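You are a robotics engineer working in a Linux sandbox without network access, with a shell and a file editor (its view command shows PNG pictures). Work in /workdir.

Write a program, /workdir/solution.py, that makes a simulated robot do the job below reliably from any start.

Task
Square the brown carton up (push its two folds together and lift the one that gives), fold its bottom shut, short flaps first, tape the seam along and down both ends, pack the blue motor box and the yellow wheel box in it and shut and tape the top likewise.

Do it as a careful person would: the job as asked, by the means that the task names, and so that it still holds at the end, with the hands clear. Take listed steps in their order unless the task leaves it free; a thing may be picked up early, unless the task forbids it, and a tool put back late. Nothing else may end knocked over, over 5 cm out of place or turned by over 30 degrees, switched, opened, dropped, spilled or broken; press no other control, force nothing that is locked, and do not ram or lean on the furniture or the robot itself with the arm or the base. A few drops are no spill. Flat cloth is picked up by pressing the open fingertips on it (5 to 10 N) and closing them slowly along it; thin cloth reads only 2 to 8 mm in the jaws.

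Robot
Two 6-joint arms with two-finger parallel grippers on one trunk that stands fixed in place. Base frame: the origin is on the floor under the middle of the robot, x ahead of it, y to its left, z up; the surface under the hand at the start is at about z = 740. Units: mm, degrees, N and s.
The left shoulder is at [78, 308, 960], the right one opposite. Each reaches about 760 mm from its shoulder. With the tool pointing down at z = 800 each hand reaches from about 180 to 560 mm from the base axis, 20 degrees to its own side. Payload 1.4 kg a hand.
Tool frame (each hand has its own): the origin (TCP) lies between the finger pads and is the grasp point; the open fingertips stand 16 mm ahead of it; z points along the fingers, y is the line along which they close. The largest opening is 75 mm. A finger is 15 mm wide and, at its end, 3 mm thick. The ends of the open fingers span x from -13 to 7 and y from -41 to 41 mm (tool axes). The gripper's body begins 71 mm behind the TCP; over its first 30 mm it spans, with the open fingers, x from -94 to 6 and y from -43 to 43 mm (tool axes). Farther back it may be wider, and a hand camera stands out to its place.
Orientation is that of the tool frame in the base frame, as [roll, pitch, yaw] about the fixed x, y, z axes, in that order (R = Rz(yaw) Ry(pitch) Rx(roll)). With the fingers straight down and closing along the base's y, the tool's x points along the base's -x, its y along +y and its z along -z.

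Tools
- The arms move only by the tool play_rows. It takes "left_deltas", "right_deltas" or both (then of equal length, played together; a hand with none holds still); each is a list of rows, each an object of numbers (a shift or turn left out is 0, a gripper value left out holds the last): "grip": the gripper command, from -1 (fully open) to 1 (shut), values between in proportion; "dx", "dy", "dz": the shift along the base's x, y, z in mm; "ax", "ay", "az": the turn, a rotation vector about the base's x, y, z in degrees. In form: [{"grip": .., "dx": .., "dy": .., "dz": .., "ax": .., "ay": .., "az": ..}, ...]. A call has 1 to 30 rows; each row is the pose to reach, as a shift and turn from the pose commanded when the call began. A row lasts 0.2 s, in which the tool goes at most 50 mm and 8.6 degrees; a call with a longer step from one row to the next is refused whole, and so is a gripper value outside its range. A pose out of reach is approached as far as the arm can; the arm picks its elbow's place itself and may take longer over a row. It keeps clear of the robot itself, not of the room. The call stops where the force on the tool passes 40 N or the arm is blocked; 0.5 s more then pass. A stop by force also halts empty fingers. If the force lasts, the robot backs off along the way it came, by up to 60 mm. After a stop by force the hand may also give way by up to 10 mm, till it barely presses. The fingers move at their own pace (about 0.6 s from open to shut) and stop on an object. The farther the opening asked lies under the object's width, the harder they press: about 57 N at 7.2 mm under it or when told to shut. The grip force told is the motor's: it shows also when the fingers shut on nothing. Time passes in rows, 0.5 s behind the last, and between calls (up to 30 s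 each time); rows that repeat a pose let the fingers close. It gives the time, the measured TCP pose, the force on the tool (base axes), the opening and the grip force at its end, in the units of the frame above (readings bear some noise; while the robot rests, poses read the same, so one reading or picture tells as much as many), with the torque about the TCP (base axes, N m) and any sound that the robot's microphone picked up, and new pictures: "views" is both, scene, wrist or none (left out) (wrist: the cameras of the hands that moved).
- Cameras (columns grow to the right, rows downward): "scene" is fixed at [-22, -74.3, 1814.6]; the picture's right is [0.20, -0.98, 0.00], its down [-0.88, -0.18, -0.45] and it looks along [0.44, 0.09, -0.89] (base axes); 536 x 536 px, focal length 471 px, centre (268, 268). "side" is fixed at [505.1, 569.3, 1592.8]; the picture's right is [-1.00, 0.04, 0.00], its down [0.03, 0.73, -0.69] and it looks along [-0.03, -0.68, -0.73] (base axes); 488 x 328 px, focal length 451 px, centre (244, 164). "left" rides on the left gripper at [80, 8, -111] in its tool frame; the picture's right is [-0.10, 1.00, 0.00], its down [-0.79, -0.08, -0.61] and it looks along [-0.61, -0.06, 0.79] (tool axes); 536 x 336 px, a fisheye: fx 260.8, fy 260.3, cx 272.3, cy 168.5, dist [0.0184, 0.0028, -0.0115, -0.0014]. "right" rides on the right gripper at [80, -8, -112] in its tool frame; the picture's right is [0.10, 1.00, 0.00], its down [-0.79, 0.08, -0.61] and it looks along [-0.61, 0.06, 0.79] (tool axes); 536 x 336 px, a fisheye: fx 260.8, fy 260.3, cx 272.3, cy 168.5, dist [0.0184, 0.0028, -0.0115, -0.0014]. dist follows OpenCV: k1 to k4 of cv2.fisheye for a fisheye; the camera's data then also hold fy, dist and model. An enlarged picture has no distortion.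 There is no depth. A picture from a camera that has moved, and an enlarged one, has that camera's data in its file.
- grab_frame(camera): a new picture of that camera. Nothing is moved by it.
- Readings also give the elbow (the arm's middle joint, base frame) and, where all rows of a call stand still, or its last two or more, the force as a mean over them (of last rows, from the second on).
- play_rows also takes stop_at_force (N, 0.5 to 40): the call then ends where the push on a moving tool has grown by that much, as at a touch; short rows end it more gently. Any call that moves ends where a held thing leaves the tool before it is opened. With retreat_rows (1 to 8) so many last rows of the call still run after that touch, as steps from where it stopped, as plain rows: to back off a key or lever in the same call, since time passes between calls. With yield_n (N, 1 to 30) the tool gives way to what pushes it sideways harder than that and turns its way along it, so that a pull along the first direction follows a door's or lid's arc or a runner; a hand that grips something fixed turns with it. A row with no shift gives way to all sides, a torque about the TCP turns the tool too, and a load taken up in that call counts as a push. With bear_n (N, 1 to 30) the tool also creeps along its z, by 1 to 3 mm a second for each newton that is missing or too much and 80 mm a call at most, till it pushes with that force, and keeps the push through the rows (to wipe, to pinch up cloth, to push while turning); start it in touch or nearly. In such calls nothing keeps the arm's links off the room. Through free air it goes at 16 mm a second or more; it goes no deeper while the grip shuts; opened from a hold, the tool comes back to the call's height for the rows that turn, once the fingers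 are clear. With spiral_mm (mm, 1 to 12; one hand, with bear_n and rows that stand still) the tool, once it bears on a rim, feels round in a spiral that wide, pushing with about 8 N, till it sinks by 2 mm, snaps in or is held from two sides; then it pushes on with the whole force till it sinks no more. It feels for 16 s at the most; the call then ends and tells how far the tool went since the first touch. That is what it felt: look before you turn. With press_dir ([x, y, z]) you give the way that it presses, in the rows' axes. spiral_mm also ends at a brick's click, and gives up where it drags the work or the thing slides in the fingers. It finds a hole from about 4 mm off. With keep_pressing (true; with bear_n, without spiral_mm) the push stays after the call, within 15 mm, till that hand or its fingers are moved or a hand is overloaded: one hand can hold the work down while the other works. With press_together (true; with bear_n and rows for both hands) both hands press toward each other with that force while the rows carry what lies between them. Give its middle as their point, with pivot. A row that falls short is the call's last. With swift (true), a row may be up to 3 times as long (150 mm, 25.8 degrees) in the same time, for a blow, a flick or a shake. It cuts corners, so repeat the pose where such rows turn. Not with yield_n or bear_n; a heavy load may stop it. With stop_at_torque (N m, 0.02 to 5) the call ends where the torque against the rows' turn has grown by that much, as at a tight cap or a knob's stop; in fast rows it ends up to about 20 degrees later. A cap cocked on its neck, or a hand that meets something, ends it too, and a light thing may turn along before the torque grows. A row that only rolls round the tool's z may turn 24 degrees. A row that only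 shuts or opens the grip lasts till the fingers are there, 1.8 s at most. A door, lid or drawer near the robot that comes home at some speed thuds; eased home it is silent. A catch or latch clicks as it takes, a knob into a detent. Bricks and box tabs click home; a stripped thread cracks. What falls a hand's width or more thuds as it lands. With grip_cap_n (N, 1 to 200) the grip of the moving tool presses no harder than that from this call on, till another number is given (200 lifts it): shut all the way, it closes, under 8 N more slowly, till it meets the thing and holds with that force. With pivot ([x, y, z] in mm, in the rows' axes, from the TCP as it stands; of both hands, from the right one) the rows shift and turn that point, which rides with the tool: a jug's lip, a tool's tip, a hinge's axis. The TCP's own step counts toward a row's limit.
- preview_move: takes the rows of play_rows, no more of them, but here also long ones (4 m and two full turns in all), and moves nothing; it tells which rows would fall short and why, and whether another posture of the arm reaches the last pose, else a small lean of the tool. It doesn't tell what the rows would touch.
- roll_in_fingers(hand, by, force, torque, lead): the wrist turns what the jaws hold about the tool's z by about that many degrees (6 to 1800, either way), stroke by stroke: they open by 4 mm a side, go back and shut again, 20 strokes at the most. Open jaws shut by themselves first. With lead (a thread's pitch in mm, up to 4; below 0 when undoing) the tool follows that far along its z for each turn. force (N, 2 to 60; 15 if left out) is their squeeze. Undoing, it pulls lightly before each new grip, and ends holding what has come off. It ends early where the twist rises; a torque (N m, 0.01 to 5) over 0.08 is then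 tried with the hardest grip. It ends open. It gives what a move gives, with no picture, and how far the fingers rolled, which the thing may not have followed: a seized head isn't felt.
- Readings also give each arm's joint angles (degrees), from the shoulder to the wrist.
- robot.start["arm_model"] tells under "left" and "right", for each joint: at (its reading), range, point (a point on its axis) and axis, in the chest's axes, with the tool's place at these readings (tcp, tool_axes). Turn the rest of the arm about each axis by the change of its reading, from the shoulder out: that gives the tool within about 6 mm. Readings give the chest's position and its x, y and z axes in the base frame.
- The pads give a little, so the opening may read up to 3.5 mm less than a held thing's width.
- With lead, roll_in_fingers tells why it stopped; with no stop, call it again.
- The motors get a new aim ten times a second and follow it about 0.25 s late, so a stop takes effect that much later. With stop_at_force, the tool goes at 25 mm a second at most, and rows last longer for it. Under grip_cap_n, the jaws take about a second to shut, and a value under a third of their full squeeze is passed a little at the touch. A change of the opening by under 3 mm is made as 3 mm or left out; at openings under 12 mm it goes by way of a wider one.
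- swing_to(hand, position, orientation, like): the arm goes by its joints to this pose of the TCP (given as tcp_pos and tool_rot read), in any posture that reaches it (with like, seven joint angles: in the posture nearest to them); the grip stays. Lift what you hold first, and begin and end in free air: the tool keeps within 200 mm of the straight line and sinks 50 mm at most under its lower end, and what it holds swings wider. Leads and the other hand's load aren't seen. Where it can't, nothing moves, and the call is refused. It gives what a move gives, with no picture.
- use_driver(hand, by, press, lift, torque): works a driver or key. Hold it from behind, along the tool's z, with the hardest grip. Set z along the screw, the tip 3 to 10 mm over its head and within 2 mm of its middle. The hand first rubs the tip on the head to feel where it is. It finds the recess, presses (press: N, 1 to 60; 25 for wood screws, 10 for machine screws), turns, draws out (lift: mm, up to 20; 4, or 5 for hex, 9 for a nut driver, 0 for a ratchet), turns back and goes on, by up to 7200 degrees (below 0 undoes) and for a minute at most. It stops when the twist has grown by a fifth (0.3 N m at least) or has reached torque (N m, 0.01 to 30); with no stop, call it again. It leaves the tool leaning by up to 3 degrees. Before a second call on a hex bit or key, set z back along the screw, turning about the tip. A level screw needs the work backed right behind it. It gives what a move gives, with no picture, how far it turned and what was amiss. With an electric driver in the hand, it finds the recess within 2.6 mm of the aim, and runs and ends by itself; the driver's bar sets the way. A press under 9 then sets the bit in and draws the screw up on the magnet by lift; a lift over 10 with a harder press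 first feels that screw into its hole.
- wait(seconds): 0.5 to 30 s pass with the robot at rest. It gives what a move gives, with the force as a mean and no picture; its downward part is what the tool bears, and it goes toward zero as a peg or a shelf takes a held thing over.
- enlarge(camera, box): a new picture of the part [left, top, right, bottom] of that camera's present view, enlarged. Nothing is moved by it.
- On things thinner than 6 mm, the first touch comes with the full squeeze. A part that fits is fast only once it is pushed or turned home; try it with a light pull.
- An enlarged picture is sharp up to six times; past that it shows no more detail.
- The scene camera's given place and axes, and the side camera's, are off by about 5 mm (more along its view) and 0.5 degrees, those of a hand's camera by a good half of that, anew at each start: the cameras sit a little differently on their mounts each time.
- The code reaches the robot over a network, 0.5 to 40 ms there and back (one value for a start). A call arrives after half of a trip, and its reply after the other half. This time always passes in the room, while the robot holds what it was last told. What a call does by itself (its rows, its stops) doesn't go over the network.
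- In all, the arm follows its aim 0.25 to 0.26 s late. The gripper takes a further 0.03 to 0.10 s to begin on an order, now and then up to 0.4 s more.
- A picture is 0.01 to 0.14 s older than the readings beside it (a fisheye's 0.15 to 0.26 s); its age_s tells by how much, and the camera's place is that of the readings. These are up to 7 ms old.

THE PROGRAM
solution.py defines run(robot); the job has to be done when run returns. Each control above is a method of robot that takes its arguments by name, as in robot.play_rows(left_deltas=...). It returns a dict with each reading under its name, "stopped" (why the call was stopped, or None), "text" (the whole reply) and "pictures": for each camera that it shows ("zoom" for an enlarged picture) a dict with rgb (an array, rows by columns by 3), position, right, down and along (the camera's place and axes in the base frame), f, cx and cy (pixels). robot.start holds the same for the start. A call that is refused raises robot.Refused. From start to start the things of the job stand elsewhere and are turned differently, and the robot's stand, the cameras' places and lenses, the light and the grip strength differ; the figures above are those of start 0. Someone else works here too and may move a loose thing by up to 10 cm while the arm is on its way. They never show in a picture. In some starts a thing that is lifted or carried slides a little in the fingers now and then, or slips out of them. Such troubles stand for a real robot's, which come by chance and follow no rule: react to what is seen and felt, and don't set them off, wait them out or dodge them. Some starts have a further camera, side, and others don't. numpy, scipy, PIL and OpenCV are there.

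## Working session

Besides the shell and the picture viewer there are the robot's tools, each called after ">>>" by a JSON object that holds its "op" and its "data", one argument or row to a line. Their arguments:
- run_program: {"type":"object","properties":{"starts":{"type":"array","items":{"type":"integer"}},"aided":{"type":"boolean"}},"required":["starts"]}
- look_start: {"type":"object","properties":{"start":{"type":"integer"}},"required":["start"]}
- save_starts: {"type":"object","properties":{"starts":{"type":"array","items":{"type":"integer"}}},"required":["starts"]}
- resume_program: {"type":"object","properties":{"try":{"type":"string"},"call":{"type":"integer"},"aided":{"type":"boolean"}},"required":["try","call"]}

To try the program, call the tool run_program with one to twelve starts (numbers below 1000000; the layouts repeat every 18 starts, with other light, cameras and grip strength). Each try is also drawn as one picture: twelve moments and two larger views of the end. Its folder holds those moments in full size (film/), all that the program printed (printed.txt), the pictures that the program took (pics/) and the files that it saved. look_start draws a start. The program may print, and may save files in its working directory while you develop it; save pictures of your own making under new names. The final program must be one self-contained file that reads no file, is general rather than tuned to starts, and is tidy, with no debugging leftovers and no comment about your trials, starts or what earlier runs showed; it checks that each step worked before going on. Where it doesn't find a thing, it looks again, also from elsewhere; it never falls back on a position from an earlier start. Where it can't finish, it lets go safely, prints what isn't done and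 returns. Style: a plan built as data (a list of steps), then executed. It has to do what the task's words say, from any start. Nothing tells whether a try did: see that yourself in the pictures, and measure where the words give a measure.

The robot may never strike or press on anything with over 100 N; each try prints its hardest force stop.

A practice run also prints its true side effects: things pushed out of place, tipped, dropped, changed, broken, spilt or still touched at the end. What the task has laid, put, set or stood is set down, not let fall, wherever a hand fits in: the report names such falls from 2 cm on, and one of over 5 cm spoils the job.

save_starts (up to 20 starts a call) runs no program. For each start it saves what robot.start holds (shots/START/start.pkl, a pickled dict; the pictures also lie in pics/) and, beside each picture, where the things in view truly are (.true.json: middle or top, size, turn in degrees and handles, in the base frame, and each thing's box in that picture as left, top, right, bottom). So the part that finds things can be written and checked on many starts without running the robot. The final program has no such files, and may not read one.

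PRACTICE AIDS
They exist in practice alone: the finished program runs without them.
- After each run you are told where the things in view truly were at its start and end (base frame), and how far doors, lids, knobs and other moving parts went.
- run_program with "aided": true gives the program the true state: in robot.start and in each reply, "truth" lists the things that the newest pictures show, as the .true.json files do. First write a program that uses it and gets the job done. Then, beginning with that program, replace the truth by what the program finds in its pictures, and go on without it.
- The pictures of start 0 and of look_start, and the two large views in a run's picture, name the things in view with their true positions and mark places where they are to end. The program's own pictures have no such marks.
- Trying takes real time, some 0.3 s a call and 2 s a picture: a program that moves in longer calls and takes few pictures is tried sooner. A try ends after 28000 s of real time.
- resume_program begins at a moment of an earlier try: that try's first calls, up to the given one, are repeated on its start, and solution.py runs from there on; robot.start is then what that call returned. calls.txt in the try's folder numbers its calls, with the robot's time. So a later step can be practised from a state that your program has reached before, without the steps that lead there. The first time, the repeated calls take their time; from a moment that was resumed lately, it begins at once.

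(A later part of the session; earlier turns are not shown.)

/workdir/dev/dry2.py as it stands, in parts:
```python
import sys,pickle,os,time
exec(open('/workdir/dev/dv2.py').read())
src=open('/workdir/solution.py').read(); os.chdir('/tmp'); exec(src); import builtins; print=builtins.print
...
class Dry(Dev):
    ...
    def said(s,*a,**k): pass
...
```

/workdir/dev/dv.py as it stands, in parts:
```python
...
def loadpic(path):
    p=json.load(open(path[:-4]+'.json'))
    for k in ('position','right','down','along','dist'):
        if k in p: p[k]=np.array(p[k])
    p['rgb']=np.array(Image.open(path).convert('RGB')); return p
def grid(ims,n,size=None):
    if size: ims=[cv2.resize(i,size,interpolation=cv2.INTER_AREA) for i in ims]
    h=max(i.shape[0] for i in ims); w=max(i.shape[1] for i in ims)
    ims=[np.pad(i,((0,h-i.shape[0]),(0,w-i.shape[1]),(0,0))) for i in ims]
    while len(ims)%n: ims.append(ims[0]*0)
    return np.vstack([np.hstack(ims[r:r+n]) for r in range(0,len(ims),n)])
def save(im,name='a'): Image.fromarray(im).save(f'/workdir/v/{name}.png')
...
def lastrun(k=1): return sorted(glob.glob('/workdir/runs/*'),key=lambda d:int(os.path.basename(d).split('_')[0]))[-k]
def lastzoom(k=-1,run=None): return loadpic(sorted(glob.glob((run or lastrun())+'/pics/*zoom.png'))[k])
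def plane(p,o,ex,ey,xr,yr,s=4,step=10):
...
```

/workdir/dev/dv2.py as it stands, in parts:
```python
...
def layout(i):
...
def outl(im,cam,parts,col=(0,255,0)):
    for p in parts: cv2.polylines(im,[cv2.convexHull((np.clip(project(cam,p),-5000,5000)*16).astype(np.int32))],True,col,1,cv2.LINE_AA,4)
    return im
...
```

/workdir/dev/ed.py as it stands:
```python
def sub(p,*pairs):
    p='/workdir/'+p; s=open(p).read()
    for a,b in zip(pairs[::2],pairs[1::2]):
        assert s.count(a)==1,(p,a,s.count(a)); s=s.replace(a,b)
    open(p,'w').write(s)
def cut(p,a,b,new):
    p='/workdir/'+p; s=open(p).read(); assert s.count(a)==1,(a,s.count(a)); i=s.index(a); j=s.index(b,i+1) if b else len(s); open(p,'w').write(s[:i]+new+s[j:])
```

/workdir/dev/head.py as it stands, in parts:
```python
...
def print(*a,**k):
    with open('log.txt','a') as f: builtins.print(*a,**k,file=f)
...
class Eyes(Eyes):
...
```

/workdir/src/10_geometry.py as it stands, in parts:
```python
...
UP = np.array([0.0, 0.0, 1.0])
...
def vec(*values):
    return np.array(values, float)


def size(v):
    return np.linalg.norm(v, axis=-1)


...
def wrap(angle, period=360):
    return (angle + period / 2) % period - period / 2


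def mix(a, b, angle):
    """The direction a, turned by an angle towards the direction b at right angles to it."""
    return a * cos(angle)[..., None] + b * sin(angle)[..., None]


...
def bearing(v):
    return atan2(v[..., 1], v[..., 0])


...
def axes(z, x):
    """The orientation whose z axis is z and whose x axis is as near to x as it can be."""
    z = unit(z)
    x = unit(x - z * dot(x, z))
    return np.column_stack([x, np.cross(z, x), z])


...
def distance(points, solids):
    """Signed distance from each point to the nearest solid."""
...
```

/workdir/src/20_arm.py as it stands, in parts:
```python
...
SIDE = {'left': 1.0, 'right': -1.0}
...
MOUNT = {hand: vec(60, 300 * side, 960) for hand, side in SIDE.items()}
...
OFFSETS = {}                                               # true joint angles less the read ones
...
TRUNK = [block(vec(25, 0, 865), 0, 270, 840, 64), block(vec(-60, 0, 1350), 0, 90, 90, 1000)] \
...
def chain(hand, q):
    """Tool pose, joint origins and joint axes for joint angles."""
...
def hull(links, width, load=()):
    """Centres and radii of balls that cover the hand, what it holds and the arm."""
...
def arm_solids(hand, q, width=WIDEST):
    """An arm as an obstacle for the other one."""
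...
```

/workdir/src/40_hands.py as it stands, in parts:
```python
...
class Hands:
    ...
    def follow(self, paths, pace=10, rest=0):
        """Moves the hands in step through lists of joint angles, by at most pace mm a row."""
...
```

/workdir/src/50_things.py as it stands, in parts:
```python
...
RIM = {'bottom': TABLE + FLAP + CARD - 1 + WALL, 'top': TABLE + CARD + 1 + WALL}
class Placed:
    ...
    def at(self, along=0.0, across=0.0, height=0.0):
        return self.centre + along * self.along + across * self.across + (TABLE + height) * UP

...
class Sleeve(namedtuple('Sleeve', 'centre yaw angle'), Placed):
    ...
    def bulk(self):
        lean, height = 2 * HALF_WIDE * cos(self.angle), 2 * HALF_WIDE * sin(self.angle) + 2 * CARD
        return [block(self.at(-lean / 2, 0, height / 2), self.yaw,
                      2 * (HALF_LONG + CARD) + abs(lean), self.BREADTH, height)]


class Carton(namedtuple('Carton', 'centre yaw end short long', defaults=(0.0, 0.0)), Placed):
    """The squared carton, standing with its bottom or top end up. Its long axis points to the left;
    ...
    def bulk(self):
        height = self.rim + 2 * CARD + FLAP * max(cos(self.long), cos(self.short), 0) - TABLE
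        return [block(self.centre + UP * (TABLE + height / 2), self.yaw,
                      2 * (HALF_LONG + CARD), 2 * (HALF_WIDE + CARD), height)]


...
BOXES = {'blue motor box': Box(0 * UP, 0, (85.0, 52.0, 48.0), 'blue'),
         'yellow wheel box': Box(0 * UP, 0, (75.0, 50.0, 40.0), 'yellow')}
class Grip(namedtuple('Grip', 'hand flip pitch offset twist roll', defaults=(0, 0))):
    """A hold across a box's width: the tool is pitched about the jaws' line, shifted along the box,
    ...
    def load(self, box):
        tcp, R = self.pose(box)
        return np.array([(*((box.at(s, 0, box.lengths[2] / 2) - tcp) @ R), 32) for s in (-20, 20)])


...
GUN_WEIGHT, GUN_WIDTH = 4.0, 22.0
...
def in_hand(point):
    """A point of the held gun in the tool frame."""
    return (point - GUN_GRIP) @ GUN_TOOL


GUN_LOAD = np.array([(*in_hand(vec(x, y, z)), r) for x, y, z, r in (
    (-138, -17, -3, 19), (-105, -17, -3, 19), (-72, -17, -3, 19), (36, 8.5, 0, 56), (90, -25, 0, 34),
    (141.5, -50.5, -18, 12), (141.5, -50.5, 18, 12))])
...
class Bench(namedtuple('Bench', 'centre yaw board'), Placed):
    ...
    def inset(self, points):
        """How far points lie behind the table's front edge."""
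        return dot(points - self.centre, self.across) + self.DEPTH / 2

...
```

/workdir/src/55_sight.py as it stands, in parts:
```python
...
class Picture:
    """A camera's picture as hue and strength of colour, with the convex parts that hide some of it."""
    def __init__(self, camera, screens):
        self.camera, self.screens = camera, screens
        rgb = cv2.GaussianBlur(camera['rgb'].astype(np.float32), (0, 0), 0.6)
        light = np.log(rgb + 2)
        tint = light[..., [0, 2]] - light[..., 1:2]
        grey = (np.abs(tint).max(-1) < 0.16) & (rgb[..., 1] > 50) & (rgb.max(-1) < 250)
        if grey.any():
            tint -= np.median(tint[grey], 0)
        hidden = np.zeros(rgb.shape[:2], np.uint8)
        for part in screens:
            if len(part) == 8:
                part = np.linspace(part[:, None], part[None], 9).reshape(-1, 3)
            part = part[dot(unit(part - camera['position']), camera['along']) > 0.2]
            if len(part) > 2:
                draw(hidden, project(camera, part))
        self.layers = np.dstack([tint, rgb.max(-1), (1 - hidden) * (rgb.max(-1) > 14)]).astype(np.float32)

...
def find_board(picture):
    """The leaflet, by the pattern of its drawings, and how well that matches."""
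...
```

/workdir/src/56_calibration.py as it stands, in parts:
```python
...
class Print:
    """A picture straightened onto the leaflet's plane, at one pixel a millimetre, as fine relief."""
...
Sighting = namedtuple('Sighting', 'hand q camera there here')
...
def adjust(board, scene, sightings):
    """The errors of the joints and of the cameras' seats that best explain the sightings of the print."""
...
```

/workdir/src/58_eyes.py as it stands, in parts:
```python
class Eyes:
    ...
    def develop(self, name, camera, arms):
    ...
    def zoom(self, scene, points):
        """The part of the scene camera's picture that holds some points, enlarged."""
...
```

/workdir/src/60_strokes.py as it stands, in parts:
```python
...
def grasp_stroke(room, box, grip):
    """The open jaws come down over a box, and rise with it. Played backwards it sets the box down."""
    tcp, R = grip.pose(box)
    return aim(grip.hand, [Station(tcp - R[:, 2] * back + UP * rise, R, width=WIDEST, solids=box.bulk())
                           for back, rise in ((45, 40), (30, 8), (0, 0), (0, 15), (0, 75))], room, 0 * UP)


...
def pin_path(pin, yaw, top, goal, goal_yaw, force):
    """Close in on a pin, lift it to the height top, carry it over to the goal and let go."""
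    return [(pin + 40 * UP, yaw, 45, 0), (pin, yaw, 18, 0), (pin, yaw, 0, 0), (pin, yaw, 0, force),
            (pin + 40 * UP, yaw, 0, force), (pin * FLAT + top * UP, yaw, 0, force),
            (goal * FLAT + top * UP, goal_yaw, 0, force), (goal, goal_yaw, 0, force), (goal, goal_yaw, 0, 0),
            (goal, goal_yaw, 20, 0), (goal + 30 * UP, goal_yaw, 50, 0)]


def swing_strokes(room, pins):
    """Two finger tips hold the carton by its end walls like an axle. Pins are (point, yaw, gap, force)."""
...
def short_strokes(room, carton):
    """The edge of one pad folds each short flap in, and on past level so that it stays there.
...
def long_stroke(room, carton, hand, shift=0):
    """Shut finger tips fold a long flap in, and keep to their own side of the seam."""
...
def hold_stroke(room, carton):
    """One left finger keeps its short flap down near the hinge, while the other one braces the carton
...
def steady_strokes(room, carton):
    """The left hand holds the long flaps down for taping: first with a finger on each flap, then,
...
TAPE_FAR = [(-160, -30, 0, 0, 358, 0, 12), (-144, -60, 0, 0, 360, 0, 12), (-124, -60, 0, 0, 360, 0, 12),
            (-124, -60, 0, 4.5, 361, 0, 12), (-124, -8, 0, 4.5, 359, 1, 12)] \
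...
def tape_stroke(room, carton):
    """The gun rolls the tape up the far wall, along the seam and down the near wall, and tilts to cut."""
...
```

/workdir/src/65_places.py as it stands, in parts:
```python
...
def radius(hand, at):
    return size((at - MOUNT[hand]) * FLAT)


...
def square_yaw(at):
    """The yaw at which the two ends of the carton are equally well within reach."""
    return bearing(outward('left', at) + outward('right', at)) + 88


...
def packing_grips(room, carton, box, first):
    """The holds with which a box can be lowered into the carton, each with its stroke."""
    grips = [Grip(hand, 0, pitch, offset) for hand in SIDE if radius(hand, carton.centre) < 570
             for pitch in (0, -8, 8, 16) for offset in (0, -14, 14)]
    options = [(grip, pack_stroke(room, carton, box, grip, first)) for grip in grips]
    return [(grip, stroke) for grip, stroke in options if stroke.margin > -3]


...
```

```bash
cd /workdir && python3 - <<'E'
exec(open('dev/ed.py').read())
sub('src/55_sight.py',
'''            if len(part) == 8:
''','''            if size(part.mean(0) - camera['position']) < 45:
                continue
            if len(part) == 8:
''')
E
cat >> dev/dv2.py <<'E'
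def _dec(x):
    if isinstance(x,list): return [_dec(v) for v in x]
    if not isinstance(x,dict): return x
    if 'NT' in x: return globals()[x['NT']](*_dec(x['v']))
    if 'A' in x: return np.array(x['A'])
    if 'D' in x: return {k:_dec(v) for k,v in x['D']}
    return tuple(_dec(x['T']))
class Run:
    """offline access to a dev run: .pic(call), .state, .said"""
    def __init__(s,d,cal=True):
        s.d=d=glob.glob(f'/workdir/runs/{d}*')[0] if not d.startswith('/') else d
        s.shots={n:(name,_dec(a)) for n,name,a in map(json.loads,open(d+'/shots.jsonl'))}
        s.states=[(n,_dec(e)) for n,e in json.load(open(d+'/state.json'))] if os.path.exists(d+'/state.json') else []
        s.said=[(n,t,_dec(m),_dec(tr)) for n,t,m,tr in map(json.loads,open(d+'/said.jsonl'))] if os.path.exists(d+'/said.jsonl') else []
        s.eyes=Eyes(None); s.cal=s.states[-1][1] if cal and s.states else None; s.use()
        F=[f for f in sorted(glob.glob(d+'/pics/*.png'),key=lambda f:int(os.path.basename(f).split('_')[0])) if not os.path.basename(f).startswith('000') and 'zoom' not in f]
        s.files=dict(zip(s.shots,F))
    def use(s):
        if s.cal: OFFSETS.update(s.cal['OFFSETS']); s.eyes.__dict__.update(s.cal['eyes_'])
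        else: OFFSETS.update({h:np.zeros(6) for h in SIDE})
    def raw(s,n):
        name,arms=s.shots[n]; assert name in s.files[n],(name,s.files[n]); return name,loadpic(s.files[n]),arms
    def pic(s,n): s.use(); return s.eyes.develop(*s.raw(n))
    def before(s,n,k=3): return [s.pic(m) for m in [m for m in s.shots if m<=n][-k:]]
def masked(p,parts=()):
    im=p.camera['rgb'].copy(); im[p.layers[...,3]<0.5]//=2; im[...,2][p.layers[...,3]<0.5]+=60
    return outl(im,p.camera,parts)
def viewpic(v,parts):
    e=v.evidence; im=np.dstack([128+127*np.maximum(e,0)-100*np.maximum(-e,0)]+[128-100*np.abs(e)]*2).astype(np.uint8).copy()
    return outl(im,v.camera,parts)
E
cat > /tmp/a.py <<'E'
exec(open('dev/dv2.py').read())
ims=[]
for i in (0,2,6,7,8,13,36,38,42,43,44,49):
    r=Run(f'/workdir/runs/064_start{i}',False); N=list(r.shots); k0=[k for k,n in enumerate(N) if r.shots[n][0]=='scene']
    first=[k for k in k0 if r.shots[N[k+1]][0]==r.shots[N[k+2]][0]=='left']
    for a,b in zip(first[:2],first[1:3]):
        scene=r.pic(N[a]); board=find_board(scene)[0]
        z=sorted(glob.glob(r.d+'/pics/*zoom.png'))[first.index(a)]; zoom=Picture(loadpic(z),scene.screens)
        master = Print(zoom, board, (np.abs(Print.RIGHT) < 205) & (np.abs(Print.HEIGHT - 150) < 145)); S=[]
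        for n in N[a+1:b]:
            s=r.raw(n); p=r.pic(n); px=master.follow(Print(p,board))
            if i==0 and a==first[0]: ims.append(masked(p))
            if px: S.append(Sighting(s[0],s[2][s[0]][0],s[1],*px))
        f=adjust(board,zoom.camera,S)
        print(i,[sum(s.hand==h for s in S) for h in SIDE],'%.2f'%f.miss,f.scene,*f.offsets.values())
save(grid(ims[::2],3))
E
python3 /tmp/a.py
```

```text
0 [9, 9] 0.47 [ 6.1  4.3 -8.8 -0.9  0.1  0.1] [-0.1  0.7  0.  -0.1  0.1  0.3] [ 0.1  0.3 -0.2  0.1  0.1  0.3]
0 [10, 10] 0.40 [ 5.5  4.  -6.4 -0.8  0.1  0.1] [-0.2  0.3  0.4 -0.2  0.   0.1] [ 0.2  0.  -0.   0.1  0.1  0.4]
2 [9, 9] 0.33 [ 7.2  2.6 -3.5  0.  -0.1 -0.9] [ 0.7  0.3  0.  -3.  -0.9 -3.6] [-0.2 -0.1  0.2 -1.1  1.2 -0.7]
2 [10, 10] 0.32 [ 8.   1.7 -1.7  0.  -0.  -0.9] [ 0.7  0.5 -0.2 -3.  -0.9 -3.6] [-0.3 -0.1 -0.2 -0.9  1.3 -0.8]
6 [9, 9] 0.31 [ 3.8 15.4 -4.7 -0.6  0.   1.8] [-1.4  0.6  0.3  0.5  0.4 -0.2] [ 0.8 -0.2 -0.2 -2.6 -2.2 -1.9]
6 [10, 10] 0.31 [ 1.  13.2 -0.5 -0.3 -0.1  1.9] [-1.6  0.5  0.5  0.5  0.5 -0.4] [ 1.  -0.1 -0.3 -2.7 -2.2 -1.7]
7 [9, 9] 0.44 [-1.2 -1.  -2.5 -0.3 -0.1 -0.3] [ 0.9  1.  -0.3  1.1  0.5 -3.7] [ 0.1  0.4 -0.   1.5  2.1 -0. ]
7 [10, 10] 0.40 [-2.3 -2.2  4.9 -0.3 -0.  -0.4] [ 0.9  0.9 -0.7  1.7  0.5 -3.8] [-0.   0.5 -0.3  1.8  2.1 -0.1]
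8 [9, 9] 0.45 [ -4.5   8.4 -17.2  -0.3  -0.    1.4] [-0.9  0.7  0.2  3.9  3.3  1.8] [ 1.   0.3 -0.6  0.9 -0.6  0.4]
8 [10, 10] 0.43 [ -6.1   8.  -19.   -0.3  -0.1   1.4] [-0.8  0.6  0.3  3.8  3.4  1.8] [ 1.1  0.   0.2  0.4 -0.5  0.5]
13 [9, 9] 0.39 [-4.3 -3.9 -4.7  0.4 -0.  -0.3] [-0.4  0.2  0.5  0.2 -2.1 -3.4] [-0.5  0.5  0.1  1.4 -0.1 -1.2]
13 [10, 10] 0.38 [-6.  -4.8 -2.5  0.4 -0.1 -0.4] [-0.3  0.3  0.4  0.1 -2.2 -3.4] [-0.6  0.3  0.1  1.6 -0.  -1.3]
36 [9, 9] 0.32 [ 2.5  4.7  2.7 -0.1 -0.1 -0.1] [-0.2  0.6  0.3 -0.3  0.   0.2] [ 0.1  0.3 -0.  -0.   0.  -0.1]
36 [10, 10] 0.32 [ 1.3  5.1  1.3 -0.1 -0.2  0. ] [-0.3  0.6  0.4 -0.2  0.   0.2] [0.4 0.1 0.2 0.  0.  0. ]
38 [9, 9] 0.40 [11.1 -1.2  0.8 -0.3 -0.2 -1. ] [ 0.9 -0.   0.5 -3.3 -1.  -3.3] [-0.4 -0.   0.2 -1.2  1.4 -0.7]
38 [10, 10] 0.40 [11.4 -2.   0.5 -0.2 -0.2 -1. ] [ 0.8  0.1  0.3 -3.1 -1.  -3.2] [-0.4 -0.1  0.2 -1.1  1.3 -0.7]
42 [9, 9] 0.35 [  4.6  12.5 -13.   -0.5   0.1   0.9] [-1.2  0.7  0.3  0.4  0.3 -0.4] [ 0.7 -0.2  0.1 -2.9 -2.2 -1.6]
42 [10, 10] 0.36 [ 0.4 12.6 -8.8 -0.4 -0.1  1.2] [-1.4  0.6  0.3  0.4  0.5 -0.6] [ 1.  -0.1 -0.2 -2.9 -2.1 -1.3]
43 [9, 9] 0.31 [-6.2  0.6 -6.9 -0.1  0.3 -0.7] [ 0.3  0.6 -0.2  1.5  0.4 -4.2] [ 0.3  0.2 -0.3  1.8  2.3  0.4]
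43 [10, 10] 0.34 [-6.6 -2.4 -5.7  0.   0.2 -0.9] [ 0.6  0.7 -0.2  1.5  0.5 -4.2] [-0.   0.4 -0.4  1.9  2.1  0.3]
44 [9, 9] 0.30 [-7.3  7.5  0.8 -0.2  0.5  1.1] [-0.7  1.2 -0.6  4.1  3.2  1.3] [ 0.9  0.1 -0.1  0.5 -0.5  0.6]
44 [10, 10] 0.30 [-10.4  11.7   2.5  -0.3   0.5   1.4] [-0.8  0.7  0.2  3.7  3.4  1.5] [ 1.1  0.1  0.   0.4 -0.3  0.7]
49 [9, 9] 0.40 [-0.2 -5.8 -5.7  0.5 -0.3  0.2] [-0.6  0.1  0.7  0.1 -2.2 -3.7] [-0.4  0.3  0.2  1.3 -0.  -1.4]
49 [10, 10] 0.41 [-0.6 -5.8  0.9  0.5 -0.3  0. ] [-0.4  0.3  0.2  0.4 -2.2 -3.7] [-0.6  0.3 -0.   1.8 -0.1 -1.5]
```

```bash
cd /workdir && cat > /tmp/a.py <<'E'
exec(open('dev/dv2.py').read())
for i in range(18):
    bench,sl,gun,boxes=layout(i); room=TRUNK+bench.bulk()+gun.bulk()+sl.bulk()
    o=f'{i:2d}'
    for n,b in boxes.items():
        other=[s for k,x in boxes.items() if k!=n for s in x.bulk()]
        o+=f' | {n[:4]} {b.centre[:2]} brd {distance(b.at(0,0,20),bench.board.bulk()):.0f} '
        for h in SIDE:
            r=radius(h,b.centre); sk=wrap(b.yaw-bearing(b.centre-MOUNT[h]),180)
            if r>760: continue
            G=[Grip(h, flip, pitch, offset, *skew) for flip in (0, 180) for pitch in range(-63, 64, 9) for offset in ((0,) if abs(pitch) < 50 else (0, -20, 20)) for skew in ((0, 0), (14, 0), (-14, 0), (0, 14), (0, -14))]
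            m=max(grasp_stroke(room+other,b,g).margin for g in G); m0=max(grasp_stroke(TRUNK,b,g).margin for g in G)
            o+=f' {h[0]} r{r:.0f} sk{sk:.0f} m{m:.0f}/{m0:.0f}'
    print(o)
E
python3 /tmp/a.py
```

```text
 0 | blue [668. -21.] brd 145  l r688 sk-15 m8/12 r r669 sk-68 m-11/-11 | yell [592.  81.] brd 270  l r575 sk69 m12/12 r r654 sk11 m12/14
 1 | blue [625. -92.] brd 194  l r688 sk27 m11/11 r r602 sk-28 m12/12 | yell [694.  45.] brd 291  l r683 sk82 m-50/-50 r r722 sk31 m-9/-2
 2 | blue [653. -31.] brd 191  l r679 sk69 m-16/-16 r r651 sk16 m12/12 | yell [446. -22.] brd 269  l r503 sk-54 m14/14 r r476 sk50 m14/14
 3 | blue [518. 289.] brd 90  l r458 sk75 m12/12 r r746 sk22 m-14/-0 | yell [270. 397.] brd 342  l r231 sk-10 m14/14 r r728 sk-58 m-35/-35
 4 | blue [407. 360.] brd 254  l r352 sk-76 m12/12 r r746 sk52 m-27/-27 | yell [312. 227.] brd 206  l r262 sk-15 m14/14 r r584 sk85 m-6/-6
 5 | blue [675.  42.] brd 266  l r667 sk-12 m12/12 r r704 sk-64 m-19/-19 | yell [ 694. -146.] brd 85  r r652 sk59 m-6/5
 6 | blue [ 684. -140.] brd 163  r r644 sk-16 m11/12 | yell [595. -11.] brd 316  l r619 sk56 m12/12 r r608 sk-2 m13/14
 7 | blue [584. 368.] brd 170  l r528 sk18 m13/13 | yell [373. 344.] brd 293  l r316 sk57 m14/14 r r716 sk1 m3/3
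 8 | blue [642. -71.] brd 188  l r690 sk8 m12/12 r r625 sk-46 m12/12 | yell [ 535. -119.] brd 170  l r633 sk-4 m13/13 r r508 sk-66 m14/14
 9 | blue [545. 365.] brd 174  l r489 sk40 m12/12 | yell [311. 380.] brd 359  l r263 sk57 m14/14 r r725 sk5 m-2/-2
10 | blue [629. -71.] brd 137  l r679 sk-21 m12/12 r r613 sk-76 m3/3 | yell [393.  88.] brd 322  l r395 sk-12 m14/14 r r511 sk87 m12/12
11 | blue [506.   4.] brd 181  l r535 sk69 m12/12 r r540 sk1 m12/12 | yell [434.  81.] brd 282  l r433 sk22 m14/14 r r534 sk-54 m14/14
12 | blue [595.  54.] brd 244  l r589 sk-10 m12/12 r r642 sk-68 m2/2 | yell [549. -30.] brd 159  l r590 sk-24 m13/14 r r559 sk-87 m12/12
13 | blue [336. 425.] brd 304  l r303 sk-56 m12/12 | yell [579. 337.] brd 73  l r520 sk-25 m14/14
14 | blue [461. -76.] brd 162  l r550 sk79 m11/11 r r459 sk7 m12/12 | yell [556.  36.] brd 261  l r562 sk-35 m14/14 r r599 sk83 m-8/-8
15 | blue [746. -37.] brd 158  r r735 sk-10 m-8/6 | yell [548. 137.] brd 359  l r515 sk-56 m14/14 r r655 sk64 m-3/-3
16 | blue [709. -88.] brd 139  l r756 sk61 m-40/-40 r r683 sk12 m8/12 | yell [697.  84.] brd 310  l r673 sk-70 m-16/-16 r r744 sk60 m-31/-31
17 | blue [532. 264.] brd 82  l r473 sk-89 m12/12 r r735 sk37 m-8/-8 | yell [556. 453.] brd 226  l r519 sk-83 m12/12
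```

```bash
cd /workdir && cat > /tmp/a.py <<'E'
exec(open('dev/dv2.py').read())
room=TRUNK; XS=range(340,521,30); YS=range(90,-211,-50)
m=lambda S:round(min(s.margin for s in S.values()))
def tapeapart(c):
    t=tape_stroke(room,c); a,b=steady_strokes(room,c); n=len(TAPE_FAR); out=[]
    for q,w,Q in ((a.q[2],75,t.q[:n]),(b.q[1],0,t.q[n-1:])):
        ce,r=hull(chain('right',Q),GUN_WIDTH,GUN_LOAD); out.append((distance(ce,arm_solids('left',q,w))-r).min())
    return round(min(out))
def pk(w):
    c=Carton(w,square_yaw(w),'top'); b=list(BOXES.values())
    return round(min(max([s.margin for g,s in packing_grips(room,c,b[k],k==0)]+[-9]) for k in (0,1)))
ty=lambda w:bearing(MOUNT['left']-w)+2
F={'flip':lambda w:m(swing_strokes(room,pin_path(w+vec(-15,0,836),square_yaw(w),900,w+vec(10,0,835),square_yaw(w),5))),
 'stand':lambda w:m(swing_strokes(room,pin_path(w+vec(-35,0,829),square_yaw(w),954,w+vec(0,0,911),square_yaw(w),4))),
 'short':lambda w:min(m(short_strokes(room,Carton(w,square_yaw(w),e))) for e in RIM),
 'pack':pk,
 'long':lambda w:min(m({h:long_stroke(room,Carton(w,ty(w),'bottom'),h) for h in SIDE}),round(hold_stroke(room,Carton(w,ty(w),'top')).margin),round(long_stroke(room,Carton(w,ty(w),'top'),'right',80).margin),round(long_stroke(room,Carton(w,ty(w),'top'),'left',60).margin)),
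 'tape':lambda w:round(min(tape_stroke(room,Carton(w,ty(w),e)).margin for e in RIM)),
 'steady':lambda w:round(min(s.margin for e in RIM for s in steady_strokes(room,Carton(w,ty(w),e)))),
 'apart':lambda w:min(tapeapart(Carton(w,ty(w),e)) for e in RIM)}
ks=list(F)[int(sys.argv[1])::2]
print(' '*5,' | '.join(k.ljust(27) for k in ks)); print(' '*5,' | '.join(' '.join('%3d'%x for x in XS) for k in ks))
for y in YS: print('%5d'%y,' | '.join(' '.join('%3d'%max(F[k](vec(x,y,0)),-99) for x in XS) for k in ks))
E
(python3 /tmp/a.py 0 > /tmp/d1.txt & python3 /tmp/a.py 1 > /tmp/d2.txt; wait); cat /tmp/d1.txt /tmp/d2.txt
python3 - <<'E'
exec(open('/workdir/dev/dv2.py').read())
for i in range(18):
    b=layout(i)[0]; print(i,b.board.centre[:2],round(b.yaw),'front edge dist from origin %.0f'%(-b.inset(vec(0,0,0))),end=' ; ')
E
```

```text
      flip                        | short                       | long                        | steady                     
      340 370 400 430 460 490 520 | 340 370 400 430 460 490 520 | 340 370 400 430 460 490 520 | 340 370 400 430 460 490 520
   90  11  11  10  10  10  10  10 |   2   2   2   1   0   0   0 |   9  11  11  12  11  12  11 |   7  24  28  29  29  30  31
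   40  11  11  11  11  11   8   8 |   2   2   2   2   2   0   0 |  11  11  11  12  12  11  10 |  18  28  29  30  31  31  32
  -10  11  11  11  11  11  11  10 |   2   2   2   2   2   1   0 |  11  11  11  12  11  10   9 |  28  29  30  30  31  32  32
  -60  11  11  11  11  11  10   9 |   2   2   2   2   1   0   0 |  11  10  10  10  10   9   9 |  30  30  31  32  32  33  33
 -110   9   8   7  11  10   9   8 |   2   2   1   1   0   0  -1 |  11  10  10  10   9   9   8 |  31  32  32  32  33  34  27
 -160  10   9   9   8   8   8   8 |   1   1   0   0  -1  -8 -15 |   8   9   9   9   8   7   5 |  32  32  33  34  28  23  18
 -210   5   5   6   8   9   8  10 |   0   0   0  -8 -14 -24 -36 |   7   7   8   7   6   4   1 |  34  33  28  23  17  15  12
      stand                       | pack                        | tape                        | apart                      
      340 370 400 430 460 490 520 | 340 370 400 430 460 490 520 | 340 370 400 430 460 490 520 | 340 370 400 430 460 490 520
   90   7   8   9   9  10  10  10 |   7   1   1   1   1   1  -9 | -59 -54 -38 -15 -11 -16 -35 | -42 -34 -23 -13 -10  -8 -11
   40  11  11  11  11  11   8   8 |   6   7   7   1   1  -9  -9 | -47 -34 -34 -14 -11   3 -17 | -31 -21 -13 -11 -11 -11 -10
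  -10  11  11  11  11  11  11  10 |   6   7   8   7   1  -9  -9 | -34 -34 -34 -14  -8  10  -9 | -15 -13 -12 -11 -12 -10  -9
  -60  11  11  11  11  11  10   9 |   6   7   8   7   6   1  -9 | -34 -34 -34 -11   1  19   7 | -13 -13 -13 -13 -11 -11 -10
 -110   8   8   7  10   9   9   8 |   6   8   7   7   6   5   1 | -34 -34 -32 -11   8  20  13 | -14 -14 -12 -11 -13 -12 -11
 -160   3   3   6   8   8   8   8 |   7   8   7   6   5   4   3 | -34 -34 -27  -2  16  17  15 | -13 -12 -13 -12 -11 -12 -14
 -210  -1   0   0   2   4   6   8 |   8   7   6   5   4   3   3 | -34 -34 -22   4  16  14  12 | -13 -13 -12 -13 -13 -15 -17
0 [ 597.7 -307.8] 48 front edge dist from origin 250 ; 1 [ 600.1 -394.1] 45 front edge dist from origin 303 ; 2 [ 476.3 -370.9] 44 front edge dist from origin 198 ; 3 [568.1  -2.4] 92 front edge dist from origin 168 ; 4 [499.1 -93.4] 92 front edge dist from origin 95 ; 5 [ 518.1 -377.1] 45 front edge dist from origin 233 ; 6 [ 589.1 -447.1] 45 front edge dist from origin 333 ; 7 [644.1  -7.2] 92 front edge dist from origin 243 ; 8 [ 483.1 -412.1] 45 front edge dist from origin 233 ; 9 [633.   0.] 90 front edge dist from origin 233 ; 10 [ 412.1 -341.1] 45 front edge dist from origin 133 ; 11 [ 430.1 -315.1] 45 front edge dist from origin 127 ; 12 [ 412.1 -341.1] 45 front edge dist from origin 133 ; 13 [601.  55.] 90 front edge dist from origin 201 ; 14 [ 377.1 -377.1] 45 front edge dist from origin 133 ; 15 [ 553.1 -341.1] 45 front edge dist from origin 232 ; 16 [ 589.1 -377.1] 45 front edge dist from origin 283 ; 17 [609.  20.] 90 front edge dist from origin 209 ; 
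```

```bash
cd /workdir && cat > /tmp/a.py <<'E'
exec(open('dev/dv2.py').read())
def setgrip(u,t):
    global GUN_GRIP,GUN_TOOL,GUN_LOAD
    GUN_GRIP, GUN_TOOL = vec(u, -17, -3), axes(mix(-UP, vec(1, 0, 0), t), vec(1, 0, 0))
    GUN_LOAD = np.array([(*in_hand(vec(x, y, z)), r) for x, y, z, r in (
    (-138, -17, -3, 19), (-105, -17, -3, 19), (-72, -17, -3, 19), (36, 8.5, 0, 56), (90, -25, 0, 34),
    (141.5, -50.5, -18, 12), (141.5, -50.5, 18, 12))])
room=TRUNK; XS=range(340,521,30); YS=range(40,-211,-50)
f=lambda w,sk:round(min(tape_stroke(room,Carton(w,bearing(MOUNT['left']-w)+sk,e)).margin for e in RIM))
for H in (((-38,15),(-38,25),(-38,35)),((-60,20),(-60,28),(-60,35)),((-80,20),(-80,28),(-80,35))):
  for sk in (-8,2):
    print('skew',sk,' | '.join(str(h).ljust(27) for h in H))
    for y in YS:
        o=[]
        for h in H: setgrip(*h); o.append(' '.join('%3d'%max(f(vec(x,y,0),sk),-99) for x in XS))
        print('%5d'%y,' | '.join(o))
setgrip(-38,15); c=Carton(vec(465,-55,0),140,'top'); t=tape_stroke(room,c); a,b=steady_strokes(room,c); n=len(TAPE_FAR)
for q,w,Q in ((a.q[2],75,t.q[:n]),(b.q[1],0,t.q[n-1:])):
    ce,r=hull(chain('right',Q),GUN_WIDTH,GUN_LOAD); d=distance(ce,arm_solids('left',q,w))-r; print(d.min(1),d.argmin(1),len(r))
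E
python3 /tmp/a.py
```

```text
skew -8 (-38, 15)                   | (-38, 25)                   | (-38, 35)                  
   40 -60 -45 -34 -11   4  21   7 | -56 -39 -20 -20   0   5 -14 | -46 -46 -35 -31 -18 -17 -36
  -10 -34 -34 -29  -6  13  25  21 | -35 -20 -20 -20   6  19  -9 | -56 -45 -33 -16  -4  -9 -22
  -60 -34 -34 -22   4  25  25  27 | -35 -20 -20 -14  12  29  10 | -60 -42 -27 -11   1   6 -13
 -110 -34 -34 -15  11  25  25  29 | -20 -20 -20  -7  18  28  15 | -43 -30 -12  -6   7  12  -9
 -160 -34 -32  -8  17  25  27  26 | -20 -20 -20   0  23  28  17 | -11  -6  -6  -4  14  14  -9
 -210 -34 -25  -1  24  25  24  22 | -20 -20 -16   7  23  29  16 |  -6  -6  -6   0  18  12  -9
skew 2 (-38, 15)                   | (-38, 25)                   | (-38, 35)                  
   40 -47 -34 -34 -14 -11   3 -17 | -47 -33 -20 -20  -4 -18 -37 | -47 -33 -20  -9 -20 -39 -58
  -10 -34 -34 -34 -14  -8  10  -9 | -20 -20 -20 -20  -4  -9 -24 | -21 -14  -6  -6  -9 -25 -44
  -60 -34 -34 -34 -11   1  19   7 | -20 -20 -20 -20  -1   6 -14 | -22  -6  -6  -6  -6 -15 -34
 -110 -34 -34 -32 -11   8  20  13 | -20 -20 -20 -20   3  12  -9 |  -6  -6  -6  -6  -5  -9 -28
 -160 -34 -34 -27  -2  16  17  15 | -20 -20 -20 -20   7  13  -9 |  -6  -6  -6  -6  -3  -9 -26
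 -210 -34 -34 -22   4  16  14  12 | -20 -20 -20 -15  12  11  -9 |  -6  -6  -6  -6   1  -9 -27
skew -8 (-60, 20)                   | (-60, 28)                   | (-60, 35)                  
   40 -63 -56 -37 -17  -3  10  -9 | -62 -48 -32 -20  -4  -9 -27 | -54 -50 -46 -30 -17 -24 -43
  -10 -47 -32 -15 -15   3  23   4 | -39 -31 -20  -4  -2   5 -14 | -50 -35 -28 -22  -9 -11 -29
  -60 -25 -15 -15 -14   9  31  14 | -37 -18  -5  -4   2  14  -9 | -55 -39 -24  -6   7  -9 -20
 -110 -15 -15 -15  -8  16  30  19 | -42 -18  -4  -4   8  20   1 | -58 -40 -22   2   9   4 -14
 -160 -15 -15 -15  -1  24  30  21 |  -7  -4  -4  -3  14  21   3 | -28 -12   6   6  14   6 -12
 -210 -15 -15 -14   7  25  30  20 |  -4  -4  -4   2  20  19   2 | -14   5   6   7  17   4 -13
skew 2 (-60, 20)                   | (-60, 28)                   | (-60, 35)                  
   40 -47 -33 -19 -15  -9 -14 -33 | -50 -34 -20  -7 -12 -31 -50 | -58 -44 -31 -18 -27 -46 -65
  -10 -24 -15 -15 -15  -7  -4 -19 | -25 -11  -4  -4  -4 -17 -36 | -34 -20  -7   5 -14 -32 -51
  -60 -15 -15 -15 -15  -4  10 -10 | -11  -4  -4  -4  -4  -9 -27 | -24 -10   6   6  -9 -23 -41
 -110 -15 -15 -15 -15   0  15  -9 |  -5  -4  -4  -4  -3  -9 -21 |  -8   6   6   6   2 -17 -35
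 -160 -15 -15 -15 -15   4  17  -9 |  -4  -4  -4  -4  -1  -9 -19 |   1   6   6   6   3 -15 -33
 -210 -15 -15 -15 -14   9  14  -9 |  -4  -4  -4  -4   2  -9 -20 |   2   6   6   6  -1 -16 -34
skew -8 (-80, 20)                   | (-80, 28)                   | (-80, 35)                  
   40 -60 -61 -49 -29  -8   3 -15 | -66 -56 -44 -31 -16 -15 -33 | -66 -49 -47 -42 -25 -31 -49
  -10 -54 -42 -26  -7  -1  16  -9 | -47 -35 -21  -8   6  -9 -20 | -60 -42 -34 -19  -9 -18 -36
  -60 -33 -19  -4  -4   4  26   7 | -35 -25  -9   7   8   7 -11 | -51 -32 -22 -12   3  -9 -27
 -110  -9  -4  -4  -4  10  28  13 | -36 -16   4   7  10  12  -9 | -51 -33 -16  -1  13  -9 -21
 -160  -4  -4  -4  -1  18  28  14 | -22  -2   7   7  14  14  -9 | -37 -27  -8  13  14  -9 -19
 -210  -4  -4  -4   4  23  28  13 |   1   7   7   8  18  12  -9 | -29  -5  12  13  12  -9 -20
skew 2 (-80, 20)                   | (-80, 28)                   | (-80, 35)                  
   40 -47 -33 -19  -4  -9 -20 -39 | -47 -45 -30 -16 -18 -37 -56 | -49 -54 -40 -27 -34 -52 -71
  -10 -31 -16  -4  -4  -4  -9 -25 | -37 -22  -8   6  -9 -24 -43 | -46 -32 -18  -9 -21 -39 -58
  -60 -22  -8  -4  -4  -4   3 -16 | -16  -8   7   7   4 -14 -33 | -16 -11  10   7 -11 -30 -48
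 -110 -14  -4  -4  -4  -3   9 -10 | -11   3   7   7   7  -9 -27 | -20   0  13  11  -9 -24 -42
 -160 -12  -4  -4  -4   0  10  -9 |  -3   7   7   7   7  -9 -25 | -10  11  13  12  -9 -22 -40
 -210  -4  -4  -4  -4   4   8 -10 |   3   7   7   7   7 -10 -27 |  -6  12  13   9  -9 -24 -41
[192.1 176.9 158.6 117.  108.   95.6  91.2  90.2  93.2  98.5 104.8  52.4   3.9] [46 26 26 46 47 47 47 47 47 46 46 45 45] 59
[30.6 -9.6 41.9 37.3 20.  29.7 41.8 68.8 38.  10.9 22.1 44.5 38.6] [45 45 42 42 42 42 42 42 45 45 45 42 45] 59
```

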